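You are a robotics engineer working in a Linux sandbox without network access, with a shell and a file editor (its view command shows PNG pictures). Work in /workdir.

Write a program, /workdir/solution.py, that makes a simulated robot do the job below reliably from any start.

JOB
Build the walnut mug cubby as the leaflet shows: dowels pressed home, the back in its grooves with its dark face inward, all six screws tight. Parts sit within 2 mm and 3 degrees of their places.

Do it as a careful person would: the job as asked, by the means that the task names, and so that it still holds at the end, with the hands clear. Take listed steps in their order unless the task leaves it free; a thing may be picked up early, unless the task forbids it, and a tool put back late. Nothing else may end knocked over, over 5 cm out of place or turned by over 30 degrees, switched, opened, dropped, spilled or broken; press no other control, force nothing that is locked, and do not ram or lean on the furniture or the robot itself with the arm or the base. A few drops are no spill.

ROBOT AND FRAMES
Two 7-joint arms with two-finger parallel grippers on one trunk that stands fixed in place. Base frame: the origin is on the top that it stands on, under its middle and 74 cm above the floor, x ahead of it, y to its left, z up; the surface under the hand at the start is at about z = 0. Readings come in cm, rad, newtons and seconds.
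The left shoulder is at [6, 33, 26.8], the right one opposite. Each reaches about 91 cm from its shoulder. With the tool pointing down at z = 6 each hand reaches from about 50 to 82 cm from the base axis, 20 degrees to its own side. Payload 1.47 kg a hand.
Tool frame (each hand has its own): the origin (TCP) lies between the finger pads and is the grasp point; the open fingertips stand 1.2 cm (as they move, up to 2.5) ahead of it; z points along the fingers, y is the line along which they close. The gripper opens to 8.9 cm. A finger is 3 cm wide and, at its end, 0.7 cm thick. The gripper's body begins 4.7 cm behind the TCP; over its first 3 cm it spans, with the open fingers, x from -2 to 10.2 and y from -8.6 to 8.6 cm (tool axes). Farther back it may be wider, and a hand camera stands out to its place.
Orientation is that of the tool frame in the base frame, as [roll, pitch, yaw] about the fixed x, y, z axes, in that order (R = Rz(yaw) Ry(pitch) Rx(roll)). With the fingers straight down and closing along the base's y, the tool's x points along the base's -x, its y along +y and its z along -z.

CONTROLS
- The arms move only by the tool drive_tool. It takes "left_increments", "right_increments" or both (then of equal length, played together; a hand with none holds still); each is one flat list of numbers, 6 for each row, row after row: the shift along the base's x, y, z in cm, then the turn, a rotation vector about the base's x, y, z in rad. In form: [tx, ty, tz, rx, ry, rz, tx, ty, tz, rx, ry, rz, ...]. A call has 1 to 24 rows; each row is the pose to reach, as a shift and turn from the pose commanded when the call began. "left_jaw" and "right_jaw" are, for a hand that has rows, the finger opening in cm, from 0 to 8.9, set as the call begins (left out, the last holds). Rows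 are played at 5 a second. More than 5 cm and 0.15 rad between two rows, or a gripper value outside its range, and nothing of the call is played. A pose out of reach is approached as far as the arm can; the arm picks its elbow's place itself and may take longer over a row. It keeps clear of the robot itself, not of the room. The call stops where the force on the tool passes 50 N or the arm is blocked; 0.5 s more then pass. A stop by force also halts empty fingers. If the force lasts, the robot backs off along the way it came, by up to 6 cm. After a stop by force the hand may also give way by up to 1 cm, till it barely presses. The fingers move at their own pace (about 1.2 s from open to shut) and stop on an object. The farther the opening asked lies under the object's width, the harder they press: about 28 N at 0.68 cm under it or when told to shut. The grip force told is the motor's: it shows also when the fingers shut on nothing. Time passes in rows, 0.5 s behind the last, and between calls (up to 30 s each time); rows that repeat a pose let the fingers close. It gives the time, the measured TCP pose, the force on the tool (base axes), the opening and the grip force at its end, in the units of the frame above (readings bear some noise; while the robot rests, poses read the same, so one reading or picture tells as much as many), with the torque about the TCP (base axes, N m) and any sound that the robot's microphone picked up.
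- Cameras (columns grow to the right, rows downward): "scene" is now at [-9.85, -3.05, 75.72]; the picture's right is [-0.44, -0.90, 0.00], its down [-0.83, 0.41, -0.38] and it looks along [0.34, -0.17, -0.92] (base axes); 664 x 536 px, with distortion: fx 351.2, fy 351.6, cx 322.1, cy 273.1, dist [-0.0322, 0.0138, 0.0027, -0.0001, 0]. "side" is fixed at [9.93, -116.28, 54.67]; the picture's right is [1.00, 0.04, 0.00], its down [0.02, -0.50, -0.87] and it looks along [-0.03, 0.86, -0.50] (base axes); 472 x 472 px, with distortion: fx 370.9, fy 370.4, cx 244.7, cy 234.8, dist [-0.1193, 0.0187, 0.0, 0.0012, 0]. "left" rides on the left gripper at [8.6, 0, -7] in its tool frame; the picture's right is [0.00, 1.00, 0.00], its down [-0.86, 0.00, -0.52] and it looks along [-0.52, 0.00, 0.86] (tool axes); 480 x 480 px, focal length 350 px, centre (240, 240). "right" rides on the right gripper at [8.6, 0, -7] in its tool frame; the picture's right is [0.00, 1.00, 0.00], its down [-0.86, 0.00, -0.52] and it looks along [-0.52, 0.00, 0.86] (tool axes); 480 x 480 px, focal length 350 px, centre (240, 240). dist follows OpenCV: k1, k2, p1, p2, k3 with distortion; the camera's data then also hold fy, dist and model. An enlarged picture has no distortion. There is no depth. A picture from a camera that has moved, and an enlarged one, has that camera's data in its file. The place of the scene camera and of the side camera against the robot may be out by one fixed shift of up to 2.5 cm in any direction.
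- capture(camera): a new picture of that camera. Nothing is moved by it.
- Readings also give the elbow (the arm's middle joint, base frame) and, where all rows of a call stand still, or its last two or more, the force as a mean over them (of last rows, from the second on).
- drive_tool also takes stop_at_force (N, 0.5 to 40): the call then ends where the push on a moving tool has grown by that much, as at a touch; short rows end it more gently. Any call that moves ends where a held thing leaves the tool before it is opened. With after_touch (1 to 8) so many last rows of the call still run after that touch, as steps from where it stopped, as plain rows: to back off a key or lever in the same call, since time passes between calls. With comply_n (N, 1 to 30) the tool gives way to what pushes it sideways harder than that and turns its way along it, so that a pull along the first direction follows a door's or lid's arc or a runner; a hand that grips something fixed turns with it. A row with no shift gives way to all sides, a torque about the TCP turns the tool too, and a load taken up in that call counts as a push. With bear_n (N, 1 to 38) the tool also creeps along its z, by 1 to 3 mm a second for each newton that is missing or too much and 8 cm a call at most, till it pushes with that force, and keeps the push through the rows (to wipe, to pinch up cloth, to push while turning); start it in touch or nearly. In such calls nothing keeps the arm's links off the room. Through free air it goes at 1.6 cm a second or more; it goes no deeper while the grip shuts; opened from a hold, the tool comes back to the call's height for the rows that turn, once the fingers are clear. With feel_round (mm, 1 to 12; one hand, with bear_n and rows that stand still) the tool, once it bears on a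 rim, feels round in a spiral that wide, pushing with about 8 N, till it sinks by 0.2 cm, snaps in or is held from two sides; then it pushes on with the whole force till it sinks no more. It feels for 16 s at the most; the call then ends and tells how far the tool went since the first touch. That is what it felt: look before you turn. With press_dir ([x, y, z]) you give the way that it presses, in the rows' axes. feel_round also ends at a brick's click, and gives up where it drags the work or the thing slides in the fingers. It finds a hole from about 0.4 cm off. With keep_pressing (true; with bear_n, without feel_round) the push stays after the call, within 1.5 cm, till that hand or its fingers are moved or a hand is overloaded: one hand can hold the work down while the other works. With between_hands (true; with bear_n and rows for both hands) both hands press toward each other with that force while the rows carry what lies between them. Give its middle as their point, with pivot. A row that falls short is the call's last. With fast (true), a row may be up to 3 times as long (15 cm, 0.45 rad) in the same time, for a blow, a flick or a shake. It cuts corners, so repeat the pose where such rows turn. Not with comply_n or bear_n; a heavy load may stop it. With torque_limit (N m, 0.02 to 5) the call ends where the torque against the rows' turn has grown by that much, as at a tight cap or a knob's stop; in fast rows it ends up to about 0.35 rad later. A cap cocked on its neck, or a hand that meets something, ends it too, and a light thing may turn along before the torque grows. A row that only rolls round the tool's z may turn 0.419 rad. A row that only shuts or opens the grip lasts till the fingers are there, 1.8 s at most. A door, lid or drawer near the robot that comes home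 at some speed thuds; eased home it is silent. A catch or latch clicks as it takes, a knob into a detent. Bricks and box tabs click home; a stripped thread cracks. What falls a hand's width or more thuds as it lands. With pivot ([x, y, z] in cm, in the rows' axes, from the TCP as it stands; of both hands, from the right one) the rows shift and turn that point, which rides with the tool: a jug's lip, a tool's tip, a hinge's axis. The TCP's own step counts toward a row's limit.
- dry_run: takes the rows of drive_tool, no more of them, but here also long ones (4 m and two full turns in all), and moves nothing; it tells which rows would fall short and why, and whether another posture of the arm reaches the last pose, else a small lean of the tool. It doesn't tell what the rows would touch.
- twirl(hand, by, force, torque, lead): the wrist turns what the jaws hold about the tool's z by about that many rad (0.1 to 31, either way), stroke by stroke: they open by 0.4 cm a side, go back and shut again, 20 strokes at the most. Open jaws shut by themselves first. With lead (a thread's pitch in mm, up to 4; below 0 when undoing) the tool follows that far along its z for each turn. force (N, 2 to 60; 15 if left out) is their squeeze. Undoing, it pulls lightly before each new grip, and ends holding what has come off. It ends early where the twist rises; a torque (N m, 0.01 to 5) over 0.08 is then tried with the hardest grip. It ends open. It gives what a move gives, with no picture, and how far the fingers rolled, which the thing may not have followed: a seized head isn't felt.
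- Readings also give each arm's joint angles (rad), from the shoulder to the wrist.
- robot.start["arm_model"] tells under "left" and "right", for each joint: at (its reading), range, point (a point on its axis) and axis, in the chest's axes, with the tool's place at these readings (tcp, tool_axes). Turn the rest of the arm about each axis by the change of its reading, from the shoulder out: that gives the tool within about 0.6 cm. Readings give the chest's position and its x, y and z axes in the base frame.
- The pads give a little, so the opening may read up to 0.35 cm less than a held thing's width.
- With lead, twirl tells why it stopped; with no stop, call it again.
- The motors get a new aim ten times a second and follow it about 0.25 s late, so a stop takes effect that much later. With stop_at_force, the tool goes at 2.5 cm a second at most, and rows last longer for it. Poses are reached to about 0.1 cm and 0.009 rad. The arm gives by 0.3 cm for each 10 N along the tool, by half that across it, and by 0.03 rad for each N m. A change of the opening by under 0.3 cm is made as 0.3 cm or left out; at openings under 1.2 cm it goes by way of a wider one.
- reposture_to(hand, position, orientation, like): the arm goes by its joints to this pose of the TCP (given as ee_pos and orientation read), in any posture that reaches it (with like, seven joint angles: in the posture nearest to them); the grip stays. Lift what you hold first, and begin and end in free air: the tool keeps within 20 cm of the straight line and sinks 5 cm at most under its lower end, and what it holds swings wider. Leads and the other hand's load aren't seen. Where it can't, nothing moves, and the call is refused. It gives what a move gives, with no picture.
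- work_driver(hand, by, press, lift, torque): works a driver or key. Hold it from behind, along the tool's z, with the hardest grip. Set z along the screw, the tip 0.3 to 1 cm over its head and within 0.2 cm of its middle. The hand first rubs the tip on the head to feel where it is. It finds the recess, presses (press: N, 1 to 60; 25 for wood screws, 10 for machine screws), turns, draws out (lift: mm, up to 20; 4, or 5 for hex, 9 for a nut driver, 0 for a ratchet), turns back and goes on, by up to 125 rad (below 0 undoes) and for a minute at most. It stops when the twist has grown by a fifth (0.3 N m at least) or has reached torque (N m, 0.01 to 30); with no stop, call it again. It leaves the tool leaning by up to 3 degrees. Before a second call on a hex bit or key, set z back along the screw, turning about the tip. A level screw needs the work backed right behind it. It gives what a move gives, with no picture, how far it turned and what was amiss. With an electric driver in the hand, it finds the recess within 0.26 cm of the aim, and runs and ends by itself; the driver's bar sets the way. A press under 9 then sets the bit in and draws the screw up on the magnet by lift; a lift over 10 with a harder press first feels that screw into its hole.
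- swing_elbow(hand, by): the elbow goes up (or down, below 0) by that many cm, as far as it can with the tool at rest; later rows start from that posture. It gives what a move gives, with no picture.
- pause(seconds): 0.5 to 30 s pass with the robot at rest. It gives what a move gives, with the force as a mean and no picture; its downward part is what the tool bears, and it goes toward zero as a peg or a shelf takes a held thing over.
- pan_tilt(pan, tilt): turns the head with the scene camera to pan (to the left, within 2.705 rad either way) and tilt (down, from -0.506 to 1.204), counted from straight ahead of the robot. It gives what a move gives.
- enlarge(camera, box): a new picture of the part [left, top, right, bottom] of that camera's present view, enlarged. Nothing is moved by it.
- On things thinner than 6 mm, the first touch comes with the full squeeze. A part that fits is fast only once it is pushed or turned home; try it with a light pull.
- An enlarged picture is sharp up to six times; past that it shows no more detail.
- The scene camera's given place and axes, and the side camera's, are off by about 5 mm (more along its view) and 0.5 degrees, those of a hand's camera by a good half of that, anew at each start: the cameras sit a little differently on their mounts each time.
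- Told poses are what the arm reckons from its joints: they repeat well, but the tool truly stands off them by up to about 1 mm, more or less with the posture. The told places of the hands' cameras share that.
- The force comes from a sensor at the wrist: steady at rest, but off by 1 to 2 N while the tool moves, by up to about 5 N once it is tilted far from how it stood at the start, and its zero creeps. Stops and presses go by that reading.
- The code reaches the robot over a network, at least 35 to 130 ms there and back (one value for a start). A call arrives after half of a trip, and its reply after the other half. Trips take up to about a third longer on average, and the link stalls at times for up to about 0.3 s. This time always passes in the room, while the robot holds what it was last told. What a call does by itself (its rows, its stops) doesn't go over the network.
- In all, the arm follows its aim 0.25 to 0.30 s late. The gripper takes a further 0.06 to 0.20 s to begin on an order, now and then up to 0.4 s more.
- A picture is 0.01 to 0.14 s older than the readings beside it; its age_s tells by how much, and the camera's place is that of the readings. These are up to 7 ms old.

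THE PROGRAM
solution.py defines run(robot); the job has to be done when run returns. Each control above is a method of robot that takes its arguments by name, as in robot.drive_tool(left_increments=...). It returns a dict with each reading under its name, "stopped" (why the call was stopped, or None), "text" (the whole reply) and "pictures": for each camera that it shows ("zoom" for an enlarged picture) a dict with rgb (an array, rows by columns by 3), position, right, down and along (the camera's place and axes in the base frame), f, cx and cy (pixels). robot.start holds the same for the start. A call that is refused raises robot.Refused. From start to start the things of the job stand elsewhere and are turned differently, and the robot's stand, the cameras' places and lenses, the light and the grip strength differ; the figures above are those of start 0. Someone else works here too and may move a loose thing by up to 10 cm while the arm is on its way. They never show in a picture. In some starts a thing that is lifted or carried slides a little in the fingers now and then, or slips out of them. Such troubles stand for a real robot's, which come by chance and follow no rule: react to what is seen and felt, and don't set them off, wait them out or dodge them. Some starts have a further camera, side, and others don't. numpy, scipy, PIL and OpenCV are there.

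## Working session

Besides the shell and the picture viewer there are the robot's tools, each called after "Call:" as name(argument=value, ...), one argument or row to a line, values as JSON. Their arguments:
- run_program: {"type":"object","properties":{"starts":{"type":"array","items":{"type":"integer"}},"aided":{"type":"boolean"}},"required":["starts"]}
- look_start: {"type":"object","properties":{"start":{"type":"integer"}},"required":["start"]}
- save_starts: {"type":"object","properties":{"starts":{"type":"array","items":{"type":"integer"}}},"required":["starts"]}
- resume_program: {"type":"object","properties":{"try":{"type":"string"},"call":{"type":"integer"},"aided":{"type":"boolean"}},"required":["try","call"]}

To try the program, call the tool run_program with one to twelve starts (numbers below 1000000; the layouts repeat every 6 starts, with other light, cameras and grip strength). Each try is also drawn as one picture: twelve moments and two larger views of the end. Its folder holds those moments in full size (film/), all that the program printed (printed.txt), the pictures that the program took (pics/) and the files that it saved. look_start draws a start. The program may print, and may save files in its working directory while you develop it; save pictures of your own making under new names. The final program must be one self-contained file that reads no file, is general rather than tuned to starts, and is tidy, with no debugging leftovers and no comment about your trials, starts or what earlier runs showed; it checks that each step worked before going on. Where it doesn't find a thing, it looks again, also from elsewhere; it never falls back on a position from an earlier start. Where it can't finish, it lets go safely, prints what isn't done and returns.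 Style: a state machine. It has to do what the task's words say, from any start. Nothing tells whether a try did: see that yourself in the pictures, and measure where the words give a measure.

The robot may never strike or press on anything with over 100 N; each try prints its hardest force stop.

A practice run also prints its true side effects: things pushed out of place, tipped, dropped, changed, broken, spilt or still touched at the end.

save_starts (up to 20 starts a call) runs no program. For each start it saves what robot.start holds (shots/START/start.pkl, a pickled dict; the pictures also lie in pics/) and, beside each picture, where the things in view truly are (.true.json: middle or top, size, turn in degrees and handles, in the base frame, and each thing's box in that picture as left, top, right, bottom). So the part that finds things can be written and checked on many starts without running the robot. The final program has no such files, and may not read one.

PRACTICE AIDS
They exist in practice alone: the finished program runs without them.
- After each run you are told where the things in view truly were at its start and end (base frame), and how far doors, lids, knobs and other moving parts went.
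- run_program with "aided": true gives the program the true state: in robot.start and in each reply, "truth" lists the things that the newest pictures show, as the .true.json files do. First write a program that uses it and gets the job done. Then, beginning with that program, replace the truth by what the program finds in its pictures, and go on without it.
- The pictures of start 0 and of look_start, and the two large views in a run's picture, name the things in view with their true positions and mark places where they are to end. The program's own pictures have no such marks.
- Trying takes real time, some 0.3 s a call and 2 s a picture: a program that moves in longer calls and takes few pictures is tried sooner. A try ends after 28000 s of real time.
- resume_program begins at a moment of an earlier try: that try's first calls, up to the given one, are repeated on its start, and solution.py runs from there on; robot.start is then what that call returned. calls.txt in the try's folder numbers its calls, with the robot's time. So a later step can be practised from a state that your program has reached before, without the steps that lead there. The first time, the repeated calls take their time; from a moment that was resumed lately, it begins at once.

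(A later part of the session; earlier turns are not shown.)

View /workdir/pics/m.png

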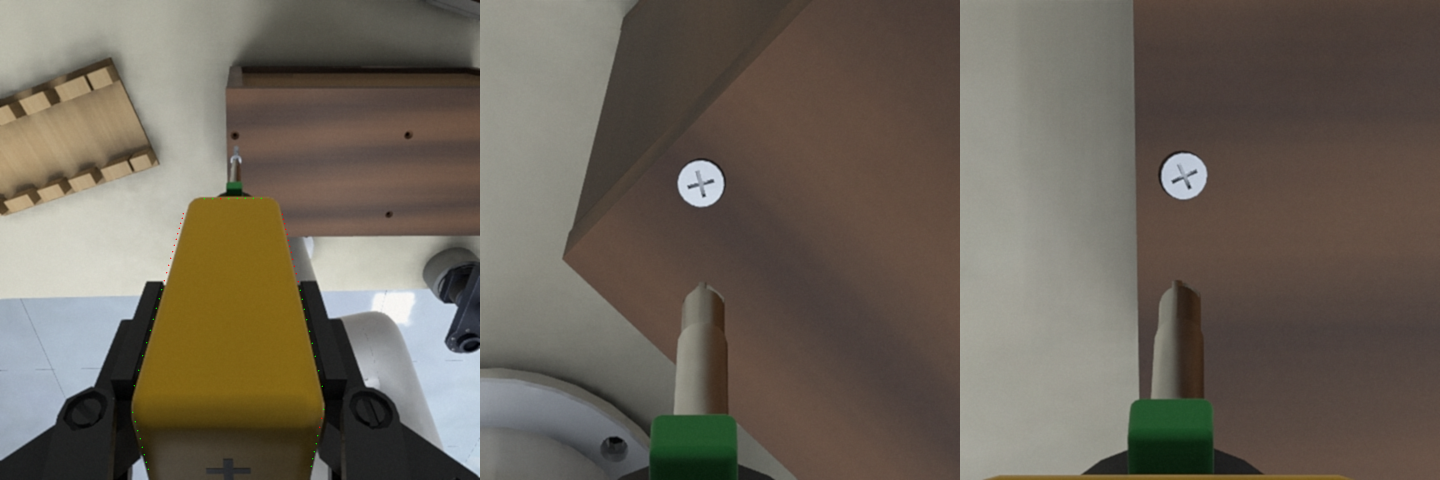

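```bash
cd /workdir/dev; ls -la; wc -l a_core.py kit.py b_vision.py c_job.py xp.py model.py; cat mk.sh hop.sh
```

```text
total 336
drwxr-xr-x 2 agent agent  4096 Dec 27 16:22 .
drwxr-xr-x 7 agent agent  4096 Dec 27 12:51 ..
-rw-r--r-- 1 agent agent 23105 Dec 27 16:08 a_core.py
-rw-r--r-- 1 agent agent 16309 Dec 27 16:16 b_vision.py
-rw-r--r-- 1 agent agent   460 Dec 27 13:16 base1.py
-rw-r--r-- 1 agent agent 32087 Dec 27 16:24 c_job.py
-rw-r--r-- 1 agent agent   722 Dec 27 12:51 e1.py
-rw-r--r-- 1 agent agent   718 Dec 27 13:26 e10.py
-rw-r--r-- 1 agent agent   476 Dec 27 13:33 e11.py
-rw-r--r-- 1 agent agent   778 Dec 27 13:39 e12.py
-rw-r--r-- 1 agent agent   625 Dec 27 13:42 e13.py
-rw-r--r-- 1 agent agent   246 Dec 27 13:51 e14.py
-rw-r--r-- 1 agent agent   580 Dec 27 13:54 e15.py
-rw-r--r-- 1 agent agent   710 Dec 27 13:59 e16.py
-rw-r--r-- 1 agent agent   859 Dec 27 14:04 e17.py
-rw-r--r-- 1 agent agent  1230 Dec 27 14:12 e18.py
-rw-r--r-- 1 agent agent   603 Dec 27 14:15 e19.py
-rw-r--r-- 1 agent agent  1439 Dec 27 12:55 e2.py
-rw-r--r-- 1 agent agent   877 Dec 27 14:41 e20.py
-rw-r--r-- 1 agent agent  1340 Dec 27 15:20 e21.py
-rw-r--r-- 1 agent agent  1880 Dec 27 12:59 e3.py
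-rw-r--r-- 1 agent agent  1910 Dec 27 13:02 e4.py
-rw-r--r-- 1 agent agent  1179 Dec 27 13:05 e5.py
-rw-r--r-- 1 agent agent  1434 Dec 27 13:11 e6.py
-rw-r--r-- 1 agent agent  1422 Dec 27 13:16 e7.py
-rw-r--r-- 1 agent agent  1336 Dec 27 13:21 e8.py
-rw-r--r-- 1 agent agent   889 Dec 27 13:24 e9.py
-rw-r--r-- 1 agent agent  3143 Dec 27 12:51 explib.py
-rw-r--r-- 1 agent agent  1716 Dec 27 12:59 explib2.py
-rw-r--r-- 1 agent agent   217 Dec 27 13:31 fake.py
-rw-r--r-- 1 agent agent   352 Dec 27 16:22 hop.py
-rwxr-xr-x 1 agent agent   284 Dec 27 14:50 hop.sh
-rw-r--r-- 1 agent agent  2181 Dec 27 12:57 kin0.py
-rw-r--r-- 1 agent agent  3118 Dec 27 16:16 kit.py
-rwxr-xr-x 1 agent agent   184 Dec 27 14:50 last.sh
-rw-r--r-- 1 agent agent   242 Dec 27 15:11 lastv.py
-rwxr-xr-x 1 agent agent   114 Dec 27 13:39 mk.sh
-rw-r--r-- 1 agent agent  1528 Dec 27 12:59 model.py
-rw-r--r-- 1 agent agent   434 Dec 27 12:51 mont.py
-rw-r--r-- 1 agent agent  3382 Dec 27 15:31 off.py
-rw-r--r-- 1 agent agent 84452 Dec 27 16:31 t.py
-rwxr-xr-x 1 agent agent   140 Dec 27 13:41 t.sh
-rw-r--r-- 1 agent agent  1212 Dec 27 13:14 t1.py
-rw-r--r-- 1 agent agent   641 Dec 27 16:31 t2.py
-rw-r--r-- 1 agent agent   249 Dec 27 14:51 up.txt
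-rw-r--r-- 1 agent agent  4282 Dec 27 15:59 xp.py
  534 a_core.py
   57 kit.py
  310 b_vision.py
  624 c_job.py
   77 xp.py
    1 model.py
 1603 total
#!/bin/bash
cd /workdir/dev; cat a_core.py kit.py b_vision.py c_job.py model.py xp.py "$@" > /workdir/solution.py
#!/bin/bash
# usage: hop.sh STATEFILE NAME 'python statements'   -> builds solution.py
cd /workdir/dev
{ echo; echo "def run(robot):"; echo "    j = begin(robot, $1); c = j.cell; h = j.main; f = j.far"; echo "$3" | sed 's/^/    /'; echo "    keep(j, '$2')"; } > hop.py
./mk.sh hop.py
```

```bash
cd /workdir/dev; cat a_core.py
```

```text
"""Builds the walnut mug cubby: dowels, sides, divider, back, top and six screws, in the leaflet's order.

Lengths are in cm, angles in rad, forces in N. A pose is a 4 x 4 matrix in the base frame.
"""
import cv2
import numpy as np
from scipy import ndimage
from scipy.optimize import least_squares

X, Y, Z = np.eye(3)
rad = np.radians


class Trouble(Exception):
    """A step did not work out."""


# ---------------------------------------------------------------- poses

def unit(v):
    v = np.asarray(v, float)
    return v / np.linalg.norm(v)


def turn(vector):
    return cv2.Rodrigues(np.array(vector, float))[0]


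def turn_vector(R):
    skew = np.array([R[2, 1] - R[1, 2], R[0, 2] - R[2, 0], R[1, 0] - R[0, 1]]) / 2
    sine, cosine = np.linalg.norm(skew), (np.trace(R) - 1) / 2
    if sine < 1e-4:
        return skew if cosine > 0 else cv2.Rodrigues(np.array(R, float))[0].ravel()
    return skew / sine * np.arctan2(sine, cosine)


def nearest_rotation(M):
    U, _, V = np.linalg.svd(M)
    return U @ V


def pose(point=(0, 0, 0), R=np.eye(3)):
    T = np.eye(4)
    T[:3, :3], T[:3, 3] = R, point
    return T


def flat(x, y, yaw, z=0.0):
    return pose((x, y, z), turn(yaw * Z))


def yaw_of(T):
    return np.arctan2(T[1, 0], T[0, 0])


def wrap(angle):
    return (angle + np.pi) % (2 * np.pi) - np.pi


def inverse(T):
    return pose(-T[:3, :3].T @ T[:3, 3], T[:3, :3].T)


def apply(T, points):
    return np.asarray(points, float) @ T[:3, :3].T + T[:3, 3]


def shifted(T, by):
    return pose(T[:3, 3] + by, T[:3, :3])


def turned(T, vector, about):
    R = turn(vector)
    return pose(about + R @ (T[:3, 3] - about), R @ T[:3, :3])


def aimed(point, along, camera_side):
    """The tool pose at a point, with the fingers along one direction and the camera toward another."""
    z = unit(along)
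    x = unit(np.asarray(camera_side, float) - z * (z @ camera_side))
    return pose(point, np.c_[x, np.cross(z, x), z])


def viewpoint(eye, target, up):
    """The tool pose that has its camera at the eye, looking at the target, with `up` at the top of the picture."""
    along = unit(np.asarray(target, float) - eye)
    down = -unit(np.asarray(up, float) - along * (along @ up))
    return pose(eye, np.c_[np.cross(down, along), down, along]) @ inverse(MOUNT)


def difference(A, B):
    """The shift and the turn, in base axes, that take pose A to pose B."""
    return np.r_[B[:3, 3] - A[:3, 3], turn_vector(B[:3, :3] @ A[:3, :3].T)]


def moved(T, step):
    return pose(T[:3, 3] + step[:3], turn(step[3:]) @ T[:3, :3])


def between(A, B, shift, angle):
    """Evenly spaced poses after A up to B, at most this far apart."""
    step = difference(A, B)
    count = int(max(1, np.ceil(np.linalg.norm(step[:3]) / shift), np.ceil(np.linalg.norm(step[3:]) / angle)))
    return [moved(A, step * (i + 1) / count) for i in range(count)]


def from_angles(point, angles):
    return pose(point, turn(angles[2] * Z) @ turn(angles[1] * Y) @ turn(angles[0] * X))


def to_angles(T):
    yaw = yaw_of(T)
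    R = turn(-yaw * Z) @ T[:3, :3]
    return [float(np.arctan2(-R[1, 2], R[1, 1])), float(np.arctan2(-R[2, 0], R[0, 0])), float(yaw)]


def floats(values):
    return [float(v) for v in np.ravel(values)]


# ---------------------------------------------------------------- the robot's shape

MOUNT = pose((8.6, 0.0, -6.95), nearest_rotation(np.array([[0, 1, 0], [-.856, 0, -.517], [-.517, 0, .856]]).T))
FRAME, FOCAL = 480, 350
TIP = 2.55
WIDE_OPEN = 8.9
MAST = [(pose((0, 0, 3.5)), (5, 5, 3.5)), (pose((-1, 0, 9)), (8.5, 2.8, 2.3)),
        (pose((-4.5, 0, 43), turn(-0.185 * Y)), (2.2, 2.2, 34))]
WALL = [(pose((79, 0, 50)), (10, 200, 100))]


def hand_balls(opening):
    """Balls (x, y, z, radius in the tool frame) that cover the gripper and its camera."""
    balls = [(0, 0, -15, 4.2), (-4, 0, -10.3, 2.6), (9.6, 0, -8.5, 2.1), (6.3, 0, -11, 1.5)]
    for s in (-1, 1):
        finger = s * (opening / 2 + 0.6)
        balls += [(0.4, 2.2 * s, -7.6, 3.3), (0.2, 1.2 * s, -11.5, 3.9), (0, s * (4.2 + 0.4 * opening), -5.3, 1.5),
                  (0, finger, -1.8, 1.6), (0, finger, 1.0, 1.6)]
    return np.array(balls, float)


def box_balls(T, half, spacing=2.5):
    """Balls that fill a board or a bar."""
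    radius = min(half)
    axes = [np.linspace(radius - h, h - radius, int(np.ceil(2 * (h - radius) / spacing)) + 1) for h in half]
    points = np.stack(np.meshgrid(*axes), -1).reshape(-1, 3)
    return np.c_[apply(T, points), np.full(len(points), radius + 0.2)]


def box_distance(points, T, half):
    outside = np.abs((points - T[:3, 3]) @ T[:3, :3]) - half
    return np.linalg.norm(np.maximum(outside, 0), axis=-1) + np.minimum(outside.max(-1), 0)


def ball_gap(points, radii, other_points, other_radii):
    apart = np.linalg.norm(points[..., :, None, :] - other_points[..., None, :, :], axis=-1)
    return (apart - radii[:, None] - other_radii).min((-1, -2))


class Arm:
    """Kinematics of one arm, for many postures at once."""

    def __init__(self, model, chest):
        self.zero = np.array(model["at"])
        self.low, self.high = np.array(model["range"]).T
        self.points = apply(chest, model["point"])
        self.axes = np.array([unit(a) for a in model["axis"]]) @ chest[:3, :3].T
        self.tool = chest @ pose(model["tcp"], nearest_rotation(np.array(model["tool_axes"]).T))
        self.skew = np.array([np.cross(np.eye(3), a) for a in self.axes])
        self.shoulder = self.points[0]
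        shoulder, _, upper, elbow, wrist, _, flange = self.points
        fore = wrist + self.axes[4] * ((elbow - wrist) @ self.axes[4])
        along = self.tool[:3, 2]
        balls = [(0, shoulder * (1, 1, f), 5.5) for f in (0.1, 0.35, 0.6, 0.8)]
        balls += [(0, shoulder + s * self.axes[1], 6.0) for s in (-4.5, 4.5)]
        balls += [(1, shoulder + f * (upper - shoulder), 5.8) for f in (0.3, 0.55, 0.8)]
        self.root = len(balls)
        balls += [(2, elbow + s * self.axes[3], 5.8) for s in (-4.5, 4.5)]
        balls += [(4, fore + f * (wrist - fore), 5.3) for f in (0, 0.2, 0.4, 0.6, 0.8)]
        self.outer = len(balls)
        balls += [(4, wrist + s * self.axes[5], 5.0) for s in (-3, 3)]
        balls += [(5, flange - d * along, 4.3) for d in (12, 8, 4)]
        self.ball_links, self.ball_points, self.ball_radii = (np.array(v) for v in zip(*balls))

    def links(self, Q):
        R, t = np.tile(np.eye(3), (len(Q), 1, 1)), np.zeros((len(Q), 3))
        turns, shifts = [], []
        for point, K, change in zip(self.points, self.skew, (Q - self.zero).T):
            pivot = R @ point + t
            R = R @ (np.eye(3) + np.sin(change)[:, None, None] * K + (1 - np.cos(change))[:, None, None] * (K @ K))
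            t = pivot - R @ point
            turns.append(R)
            shifts.append(t)
        return np.stack(turns, 1), np.stack(shifts, 1)

    def forward(self, q):
        R, t = self.links(np.array([q]))
        return pose(t[0, -1], R[0, -1]) @ self.tool

    def balls(self, Q, on_tool):
        R, t = self.links(np.atleast_2d(Q))
        arm = np.einsum("nbij,bj->nbi", R[:, self.ball_links], self.ball_points) + t[:, self.ball_links]
        hand = np.einsum("nij,bj->nbi", R[:, -1], apply(self.tool, on_tool[:, :3])) + t[:, -1, None]
        return np.concatenate([arm, hand], 1), np.r_[self.ball_radii, on_tool[:, 3]]

    def room(self, Q):
        """How far each posture stays from the joints' limits; the elbow may come closer to its own."""
        return (np.minimum(Q - self.low, self.high - Q) + (0, 0, 0, 0.17, 0, 0, 0)).min(1)

    def solve(self, T, Q, steps, free=np.ones(7)):
        """Moves the postures Q toward the pose T; also tells which of them get there."""
        Q = np.array(Q, float)
        for _ in range(steps):
            R, t = self.links(Q)
            tcp, axes = R[:, -1] @ self.tool[:3, 3] + t[:, -1], R[:, -1] @ self.tool[:3, :3]
            twist = np.cross(axes.transpose(0, 2, 1), T[:3, :3].T).sum(1) / 2
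            error = np.c_[(T[:3, 3] - tcp) / 30, twist]
            A = np.einsum("nkij,kj->nki", R, self.axes)
            P = np.einsum("nkij,kj->nki", R, self.points) + t
            J = np.concatenate([np.cross(A, tcp[:, None] - P) / 30, A], 2) * free[:, None]
            move = (J @ np.linalg.solve(J.transpose(0, 2, 1) @ J + 1e-3 * np.eye(6), error[..., None]))[..., 0]
            move *= np.minimum(1, 0.5 / (np.abs(move).max(1) + 1e-9))[:, None]
            Q = np.clip(Q + move, self.low + 0.03, self.high - 0.03)
        upright = np.einsum("nij,ij->n", axes, T[:3, :3]) > 2
        return Q, upright & (np.linalg.norm(error, axis=1) < 2e-3)

    def postures(self, T):
        """Distinct postures that reach the pose T with the elbow up and the wrist bent the usual way."""
        rng = np.random.default_rng(0)
        seeds = rng.uniform([-1.8, -0.9, 0, 1.2, -2.6, 0.5, -2.8], [1.8, 0.8, 0, 2.8, 2.6, 2.4, 2.8], (70, 7))
        seeds[:, 2] = np.resize([0, 0, 0, 0.4, -0.4], len(seeds))
        Q, good = self.solve(T, seeds, 30, np.array([1, 1, 0, 1, 1, 1, 1.0]))
        found = []
        for q in Q[good & (Q[:, 5] > 0.2) & (Q[:, 3] > 0.6) & (np.abs(Q[:, 0]) < 2.3)]:
            if all(np.abs(q - other).max() > 0.1 for other in found):
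                found.append(q)
        return np.array(found).reshape(-1, 7)


class Hand:
    """One arm with its gripper and camera: it plans its ways and makes the robot's calls."""

    def __init__(self, cell, name):
        start = cell.robot.start
        chest = pose(start["chest position"], nearest_rotation(np.array(start["chest axes"]).T))
        self.cell, self.name = cell, name
        self.arm = Arm(cell.arm_model[name], chest)
        self.base = self.arm.shoulder * (1, 1, 0)
        self.side = np.sign(self.base[1])
        self.held, self.load = None, np.zeros((0, 4))
        self.camera_error, self.table_colour = np.eye(4), np.ones(3)
        self.rng = np.random.default_rng(1)
        self.aim = self.T

    def reading(self, key):
        return np.array(self.cell.reply[f"{self.name}_{key}"], float)

    @property
    def T(self):
        return from_angles(self.reading("ee_pos"), self.reading("orientation"))

    @property
    def q(self):
        return self.reading("joint angles")

    @property
    def opening(self):
        return float(self.reading("opening"))

    @property
    def force(self):
        return self.reading("wrist_force")

    @property
    def other(self):
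        return next(hand for hand in self.cell.hands if hand is not self)

    def carry(self, T=None, half=None):
        """Notes the box, in the tool frame, that the hand holds; without one, that it holds nothing."""
        self.held, self.load = (None, np.zeros((0, 4))) if T is None else ((T, half), box_balls(T, half))

    def outline(self, Q):
        return self.arm.balls(Q, np.r_[hand_balls(self.opening), self.load])

    # planning

    def clearance(self, Q, touching=False):
        """The least gap to anything for each posture; with touching, the fingers and the load don't count."""
        arm = self.arm
        points, radii = self.outline(Q)
        body = len(arm.ball_radii) + len(hand_balls(0))
        if touching:
            keep = np.r_[np.ones(len(arm.ball_radii), bool), hand_balls(0)[:, 2] < -7]
            points, radii = points[:, :body][:, keep], radii[:body][keep]
        moving, moving_radii = points[:, 6:], radii[6:]
        gap = (moving[..., 2] - moving_radii).min(1)
        for T, half in self.cell.obstacles():
            gap = np.minimum(gap, (box_distance(moving, T, half) - moving_radii).min(1))
        other, other_radii = self.other.outline(self.other.q)
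        if touching:
            other, other_radii = other[:, :body], other_radii[:body]
        gap = np.minimum(gap, ball_gap(moving, moving_radii, other, other_radii))
        root = slice(0, arm.root)
        gap = np.minimum(gap, ball_gap(points[:, arm.outer:], radii[arm.outer:], points[:, root], radii[root]) + 1)
        if len(radii) > body:
            fore = slice(arm.root, arm.outer + 2)
            gap = np.minimum(gap, ball_gap(points[:, body:], radii[body:], points[:, fore], radii[fore]))
        return gap

    def rate(self, poses):
        """The best posture for the first pose from which straight moves reach the others, and its cost."""
        arm = self.arm
        Q = arm.postures(poses[0])
        if not len(Q):
            return None, np.inf
        cost = 2.5 * np.abs(Q[:, 2]) + 0.1 * np.abs(Q - self.q).sum(1) + 2 * np.maximum(np.abs(Q[:, 1]) - 1.2, 0)
        gap, room, now = self.clearance(Q), arm.room(Q), Q
        cost[gap < 0.2] = np.inf
        for A, B in zip(poses, poses[1:]):
            for T in between(A, B, 4.0, 0.2):
                now, good = arm.solve(T, now, 6)
                near = self.clearance(now, touching=True)
                cost[~good | (near < -0.3)] = np.inf
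                gap, room = np.minimum(gap, near + 1), np.minimum(room, arm.room(now))
        cost += 0.5 * np.maximum(2.5 - gap, 0) + 8 * np.maximum(0.25 - room, 0)
        best = int(np.argmin(cost))
        return Q[best], cost[best]

    def choose(self, options, good_enough=0.9):
        """The index of the best of some pose sequences; earlier ones are preferred."""
        costs = []
        for poses in options:
            costs.append(self.rate(poses)[1] + 0.1 * len(costs))
            if costs[-1] < good_enough:
                break
        if not np.isfinite(min(costs)):
            raise Trouble(f"the {self.name} hand can't reach its place")
        return int(np.argmin(costs))

    def path(self, goal):
        """Postures from the present one to the goal with free straight ways between them."""
        start, arm = self.q, self.arm
        ends = np.array([start, goal])
        end_gaps = self.clearance(ends)

        def free(a, b, margin):
            Q = np.linspace(a, b, int(np.abs(b - a).max() / 0.04) + 2)
            from_ends = np.abs(Q[:, None] - ends).max(2)
            need = np.minimum(margin, (end_gaps - 0.15 + 6 * np.maximum(from_ends - 0.05, 0)).min(1))
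            return all((self.clearance(Q[k::3]) >= need[k::3]).all() for k in range(min(3, len(Q))))

        def raised(q, height):
            T = arm.forward(q)
            if T[2, 3] > height - 2:
                return []
            Q, good = arm.solve(shifted(T, (height - T[2, 3]) * Z), [q], 25)
            return [Q[0]] if good[0] and Q[0, 5] > 0.2 else []

        for margin in (4.0, 2.5):
            for height in (0, 16, 28, 38, 50):
                way = [start, *raised(start, height), *raised(goal, height), goal]
                if all(free(a, b, margin) for a, b in zip(way, way[1:])):
                    if len(way) > 2 and free(way[0], way[2], margin):
                        del way[1]
                    return way
        return self.wander(start, goal, lambda a, b: free(a, b, 2.5))

    def wander(self, start, goal, free):
        """Grows a tree of postures from either end until they meet, and shortens the way through them."""
        trees = [[(start, None)], [(goal, None)]]
        for k in range(700):
            spread = (0.3 + k / 400) * np.array([1, .7, .1, 1, .6, .6, .8])
            sample = start + self.rng.random() * (goal - start) + self.rng.normal(size=7) * spread
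            sample, tips = np.clip(sample, self.arm.low + 0.1, self.arm.high - 0.1), []
            sample[5] = max(sample[5], 0.4)
            for tree in trees:
                node = min(tree, key=lambda n: np.linalg.norm(n[0] - sample))
                reach = np.linalg.norm(sample - node[0])
                if free(node[0], sample):
                    tree.append((sample, node))
                    tips.append(tree[-1])
                elif reach > 0.35 and free(node[0], part := node[0] + (sample - node[0]) * 0.35 / reach):
                    tree.append((part, node))
            if len(tips) == 2:
                break
        else:
            raise Trouble(f"the {self.name} hand finds no free way")
        halves = [[], []]
        for half, node in zip(halves, tips):
            while node is not None:
                half.append(node[0])
                node = node[1]
        way = halves[0][::-1] + halves[1][1:]
        for _ in range(40):
            i = self.rng.integers(1, len(way) - 1)
            middle = way[i] + self.rng.uniform(0.2, 0.6) * ((way[i - 1] + way[i + 1]) / 2 - way[i])
            if len(way) > 3 and free(way[i - 1], way[i + 1]):
                del way[i]
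            elif free(way[i - 1], middle) and free(middle, way[i + 1]):
                way[i] = middle
        return way

    # moving

    def travel(self, T, *then):
        """Goes through free air to T, in a posture from which straight moves reach the further poses."""
        goal, cost = self.rate([T, *then])
        if not np.isfinite(cost):
            raise Trouble(f"the {self.name} hand can't reach its place")
        self.take_posture(goal)

    def take_posture(self, goal):
        for _ in range(4):
            way = self.path(np.array(goal))
            if all(self.sweep(q) for q in way[1:]):
                return
        raise Trouble(f"the {self.name} hand doesn't get to its place")

    def sweep(self, goal):
        """Leads the tool along the way on which all joints turn evenly to this posture."""
        pace, swing = (3.0, 0.11) if len(self.load) else (4.5, 0.14)
        poses = [self.arm.forward(q) for q in np.linspace(self.q, goal, 31)]
        steps = np.array([difference(A, B) for A, B in zip(poses, poses[1:])])
        effort = np.maximum(np.linalg.norm(steps[:, :3], axis=1) / pace, np.linalg.norm(steps[:, 3:], axis=1) / swing)
        effort = np.r_[0, np.cumsum(effort + 1e-6)]
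        marks = np.interp(np.linspace(0, effort[-1], int(1.05 * effort[-1]) + 2)[1:], effort, np.linspace(0, 1, 31))
        stopped = self.follow([self.arm.forward(self.q + f * (goal - self.q)) for f in marks], 4.9, 0.149)
        if stopped and self.cell.reply["stopped"] and "force" in stopped:
            raise Trouble(f"the {self.name} hand met something on its way")
        if not stopped and self.strays_from(goal):
            self.reposture(goal)
        return not stopped and not self.strays_from(goal)

    def strays_from(self, posture):
        here, there = self.outline([self.q, posture])[0]
        return np.linalg.norm(here - there, axis=1).max() > 8 or np.abs(self.q - posture)[3:].max() > 0.6

    def reposture(self, q):
        T = self.arm.forward(q)
        try:
            self.cell.call("reposture_to", hand=self.name, position=floats(T[:3, 3]), orientation=to_angles(T),
                           like=floats(q))
            self.aim = self.T
        except self.cell.robot.Refused:
            pass

    def drive(self, poses, **options):
        """One call of drive_tool through these poses; gives the reason why it fell short, or None."""
        options[f"{self.name}_increments"] = floats([difference(self.aim, T) for T in poses])
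        stopped = self.cell.call("drive_tool", **options)["stopped"]
        off, free = difference(self.T, poses[-1]), "bear_n" not in options and np.linalg.norm(self.force) < 15
        if not stopped and free and (np.linalg.norm(off[:3]) > 1.5 or np.linalg.norm(off[3:]) > 0.1):
            stopped = "out of reach"
        self.aim = self.T if stopped or "bear_n" in options else poses[-1]
        return stopped

    def follow(self, poses, pace=3.0, swing=0.1, **options):
        """Goes straight from pose to pose, at most `pace` cm and `swing` rad a row."""
        rows = [T for A, B in zip([self.aim, *poses], poses) for T in between(A, B, pace, swing)]
        for batch in np.array_split(rows, (len(rows) + 23) // 24):
            stopped = self.drive(batch, **options)
            if stopped:
                return stopped
        return None

    def line(self, T, pace=3.0, swing=0.1):
        """Goes straight to T through free air and makes up for what it falls short."""
        stopped = self.follow([T], pace, swing)
        for _ in range(2):
            off = difference(self.T, T)
            if stopped or (np.linalg.norm(off[:3]) < 0.13 and np.linalg.norm(off[3:]) < 0.012):
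                break
            self.aim = self.T
            stopped = self.follow([T], pace, swing)
        if stopped:
            raise Trouble(f"the {self.name} hand was stopped: {stopped}")

    def touch(self, T, force, pace=0.5):
        """Goes straight toward T; tells whether something stopped it before."""
        return bool(self.follow([T], pace, 0.03, stop_at_force=force))

    def wiggle(self, T, sway):
        """Goes slowly to T while swaying to and fro."""
        step = difference(self.aim, T)
        self.drive([shifted(moved(self.aim, step * k / 24), np.sin(k * np.pi / 3) * sway) for k in range(1, 25)])

    def bear(self, force, direction, seconds=2.0, **options):
        return self.drive([self.aim] * min(24, int(5 * seconds)), bear_n=force, press_dir=floats(direction), **options)

    def jaw(self, opening):
        self.drive([self.aim], **{f"{self.name}_jaw": float(opening)})
        return self.opening

    def look(self, points=None, border=1.5):
        """A picture of this hand's camera; with points, of the part that holds them, enlarged."""
        self.cell.call("pause", seconds=0.5)
        if points is not None:
            in_camera = apply(inverse(self.T @ MOUNT), np.reshape(points, (-1, 3)))
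            depth = np.maximum(in_camera[:, 2:], 1)
            pixels, reach = FRAME / 2 + FOCAL * in_camera[:, :2] / depth, FOCAL * border / depth
            low, high = np.clip([(pixels - reach).min(0), (pixels + reach).max(0)], 0, FRAME)
            size = max((high - low).max(), FRAME / 6)
            if size < 0.8 * FRAME:
                corner = np.clip((low + high - size) / 2, 0, FRAME - size)
                box = [int(v) for v in (*corner, *(corner + size))]
                return self.view(self.cell.call("enlarge", camera=self.name, box=box)["pictures"]["zoom"])
        return self.view(self.cell.call("capture", camera=self.name)["pictures"][self.name])

    def view(self, picture):
        return View(picture, self.camera_error, self.table_colour, self.opening)

    def tool_in(self, view):
        """This hand's pose when a picture was just taken; its own camera tells that most exactly."""
        return view.tool if np.linalg.norm((view.tool - self.T)[:3, 3]) < 1 else self.T


class Cell:
    """The robot with both hands, and the boxes that they must keep clear of."""

    def __init__(self, robot):
        self.robot, self.reply = robot, robot.start
        self.arm_model = robot.start["arm_model"]
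        self.boxes = {"mast": MAST, "wall": WALL}
        self.hands = [Hand(self, "left"), Hand(self, "right")]

    def call(self, name, **arguments):
        reply = getattr(self.robot, name)(**arguments)
        if "left_ee_pos" in reply:
            self.reply = reply
        return reply

    def obstacles(self):
        return [(T, np.array(half)) for boxes in self.boxes.values() for T, half in boxes]
```

```bash
cd /workdir/dev; cat kit.py; cat xp.py
```

```text
# ---------------------------------------------------------------- the kit
# The cubby's frame lies under the middle of its bottom: x toward its back, y to the left, z up.
# A part's frame lies in its middle, with the axes that it has in the finished cubby.

THICK, HEIGHT = 1.6, 18.3
UPPER = THICK + HEIGHT
HALF = {"bottom": (7.5, 17, 0.8), "left side": (7.5, 0.8, 9.15), "right side": (7.5, 0.8, 9.15),
        "divider": (6.85, 0.8, 9.15), "back": (0.15, 15.9, 9.65), "top": (7.5, 17, 0.8)}
PLACE = {"bottom": (0, 0, 0.8), "left side": (0, 16.2, 10.75), "right side": (0, -16.2, 10.75),
         "divider": (-0.65, 0, 10.75), "back": (6.57, 0, 10.75), "top": (0, 0, 20.7)}
HOLES = {part: [(x, PLACE[part][1], THICK) for x in (-4.8, 3.5)] for part in ("left side", "right side", "divider")}

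# The rack's frame: x along its boards, y across them, z up from the table.
SLOT = {"back": -11.15, "right side": -6.0, "divider": -0.5, "left side": 5.0, "top": 11.0}
RACK_FLOOR = 0.8


def in_rack(part, slot=None):
    """The pose of a part in the rack's frame."""
    axes = {"back": np.c_[Y, -X, Z], "top": np.c_[Z, -X, -Y]}.get(part, np.c_[Z, -Y, X])
    return pose((0, SLOT[slot or part], RACK_FLOOR + (np.abs(axes) @ HALF[part])[2]), axes)



RACK_BASE = [(pose((0, 0, 0.4)), (7, 14.5, 0.4))] + [(pose((x, 0, 2)), (1.5, 14.5, 2)) for x in (-5.5, 5.5)]
STAND = (pose((0, 0, 1.55)), (3, 9, 1.55))
BLOCK = (pose((0, 0, 3.5)), (3.5, 9.5, 3.5))
DRIVER = (pose((0, 0, 15.9)), (2.1, 2.1, 6.7))
LEAFLET = [(x, y, z) for x, z in ((-9.65, 0), (9.65, 0), (0, 26.5)) for y in (-21, 21)]
LEAFLET_STEPS = [(pose((0, 0, z + 3.3)), (9.65 * (1 - z / 26.5), 21, 3.3)) for z in (0, 6.6, 13.2, 19.9)]
STAND_PINS = (pose((0, 0, 3.8)), (1.9, 7.9, 0.7))
BLOCK_TOOLS = (pose((0, 0, 13.3)), (2, 6.5, 6.5))
HOLE_RADIUS = 0.39
PINS = [(x, y) for x in (-1.5, 1.5) for y in (-7.5, -4.5, -1.5, 1.5, 4.5, 7.5)]
SCREW_HEAD, DOWEL_TOP = 3.95, 4.5
DOWEL, DOWEL_HOME = 3.0, 3.5

# The tool's pose from a dowel's top: it leans, so that the arm also reaches the holes near its own base.
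DOWEL_GRIP = aimed((0, 0, -1.0), turn(rad(15) * Y) @ -Z, X) @ pose((-0.6, 0, -TIP))

# The tool's poses from a board's frame: in the rack, at the dowel end, and at the upper end.
RACK_GRIP = {"left side": aimed((6.5, 0, 1.5), -X, Z), "right side": aimed((8.1, 0, 1.5), -X, Z),
             "divider": aimed((6.3, 0, 1.5), -X, Z), "back": aimed((0, 0, 8.3), -Z, -Y), "top": aimed((6.2, 0, 0), -X, -Y)}
FOOT_GRIP = aimed((-1, 0, -7.65), Z, -X)
HEAD_GRIP = aimed((0.3, 0, 7.6), -Z, X)
TOP_SPREAD = (0.5, 0.1, 0.5, 0.03, 0.05, 0.02)

# Postures, high over the table, by which the wrist that holds the top turns round without its weight twisting it.
WRIST_TURN = [(0.9, -0.5, 0, 1.3, 0.2, 2.2, 2.4), (1.5, -0.4, 0, 1.5, -0.5, 1.8, -0.4),
              (1.4, -0.3, 0, 1.6, -1.8, 1.0, -0.1), (0.9, -0.4, 0, 1.9, -2.5, 1.1, 0.4)]

DRIVER_TOP, DRIVER_TIP = 22.6, 0.6
DRIVER_GRIP = aimed((0, 0, DRIVER_TOP - 3.3), -Z, X)
SCREW, HEAD_RADIUS, TOP = 3.5, 0.4, UPPER + THICK
SCREW_HOLES = [(x, y, TOP) for y in (16.2, -16.2, 0) for x in (-4.8, 3.5)]
BAR_TO_BIT = (0.004, -0.098)

import pickle, time, os, traceback
from PIL import Image
np.set_printoptions(precision=3, suppress=True, linewidth=200)
CALLS = [0]; LOG = []; JOB = [None]
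class Rob:
    def __init__(s, r): s.r = r; s.start = dict(r.start); s.start.setdefault('arm_model', MODEL); s.Refused = r.Refused
    def __getattr__(s, n):
        def f(**k):
            try: r = getattr(s.r, n)(**k)
            except s.r.Refused as e:
                log('REFUSED', n, e); raise
            CALLS[0] += 1
            if r.get('sound') or r.get('heard'): log('SOUND', r.get('sound'), r.get('heard'))
            return r
        return f
def fmt(v):
    if isinstance(v, np.ndarray) and v.shape == (4, 4):
        if abs(v[2, 2] - 1) < 1e-9: return '(%.2f %.2f %.2f | %.2f)' % (*v[:3, 3], np.degrees(yaw_of(v)))
        return '(%.2f %.2f %.2f | %.2f %.2f %.2f)' % (*v[:3, 3], *np.degrees(turn_vector(v[:3, :3])))
    if isinstance(v, (float, np.floating)): return '%.3g' % v
    if isinstance(v, (list, tuple)) and v and isinstance(v[0], (float, np.floating)): return str(np.array(v))
    return str(v)
def log(*a):
    line = '[%d %.0f] ' % (CALLS[0], JOB[0].cell.reply.get('clock', 0) if JOB[0] else 0) + ' '.join(fmt(v) for v in a)
    with open('log.txt', 'a') as f: f.write(line + '\n')
def say(h, tag=''):
    r = h.cell.reply; n = h.name
    log(tag, 'p', h.T[:3, 3], 'F', r[n + '_wrist_force'], 'M', r[n + '_ft_torque'], 'open', r[n + '_opening'], r[n + '_grasp_force'], {k: str(v)[:300 if k != 'stopped' else 70] for k, v in r.items() if not k.startswith(('left', 'right', 'chest', 'head', 'text', 'truth', 'pictures', 'stopped in', 'stops so', 'clock')) and v})
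def shot(c, cam, name, at=None, size=None):
    r = c.call('capture', camera=cam); p = r['pictures'][cam]
    if at is not None:
        v = np.array(at) - p['position']; d = v @ p['along']
        u, w = p['cx'] + p['f'] * (v @ p['right']) / d, p['cy'] + p['f'] * (v @ p['down']) / d; s = size * p['f'] / d / 2
        H, W = p['rgb'].shape[:2]; s = min(s, min(H, W) / 2 - 1); u = np.clip(u, s, W - s); w = np.clip(w, s, H - s)
        r = c.call('enlarge', camera=cam, box=[int(u - s), int(w - s), int(u + s), int(w + s)]); p = r['pictures']['zoom']
    Image.fromarray(p['rgb']).save(name + '.png')
    return r
def tr(r, name, near=None, d=3):
    for t in r.get('truth', []):
        if name in t['name'] and (near is None or np.linalg.norm(np.array(t['centre']) - near) < d): log('   truth', t['name'], t['centre'], t.get('yaw'), t.get('tilt'), t.get('foot_top_z'))
_look = Hand.look
def _lk(s, *a, **k):
    v = _look(s, *a, **k); os.makedirs('v', exist_ok=True); v.call = CALLS[0]
    pickle.dump(((v.picture, s.camera_error, s.table_colour, s.opening), freeze(JOB[0])), open('v/%04d.pkl' % CALLS[0], 'wb')); return v
Hand.look = _lk
_sweep = Hand.sweep
def _sw(s, goal):
    r = _sweep(s, goal)
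    if not r: log('sweep', s.name, r, 'want', goal.round(2), 'got', s.q.round(2), s.cell.reply.get('stopped'))
    return r
Hand.sweep = _sw
def freeze(j):
    d = {k: v for k, v in j.__dict__.items() if k not in ('cell', 'main', 'far')}
    return pickle.dumps(dict(job=d, main=j.main.name, boxes=j.cell.boxes, calls=CALLS[0], reply={k: v for k, v in j.cell.reply.items() if k != 'pictures'},
        hands=[{k: v for k, v in h.__dict__.items() if k not in ('cell', 'arm')} for h in j.cell.hands]))
def thaw(j, blob):
    d = pickle.loads(blob); j.__dict__.update(d['job']); j.cell.boxes = d['boxes']; j.cell.boxes['wall'] = WALL; CALLS[0] = d['calls']
    for h, v in zip(j.cell.hands, d['hands']): h.__dict__.update(v)
    j.main, j.far = j.cell.hands if d['main'] == 'left' else j.cell.hands[::-1]
    return d
def keep(j, name):
    log('KEEP', name); open('state_%s.pkl' % name, 'wb').write(freeze(j))
def begin(robot, state=None):
    j = JOB[0] = Job(Rob(robot))
    if state:
        blob = open('/workdir/runs/' + state, 'rb').read()
        thaw(j, pickle.loads(blob)[1] if '/v/' in state else blob)
    return j
_travel = Hand.travel
ABSOLUTE = [True]
def _tv(s, T, *then):
    _travel(s, T, *then)
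    if ABSOLUTE[0]:
        try: s.cell.call('reposture_to', hand=s.name, position=floats(T[:3, 3]), orientation=to_angles(T), like=floats(s.q)); s.aim = T
        except s.cell.robot.Refused: pass
Hand.travel = _tv
```

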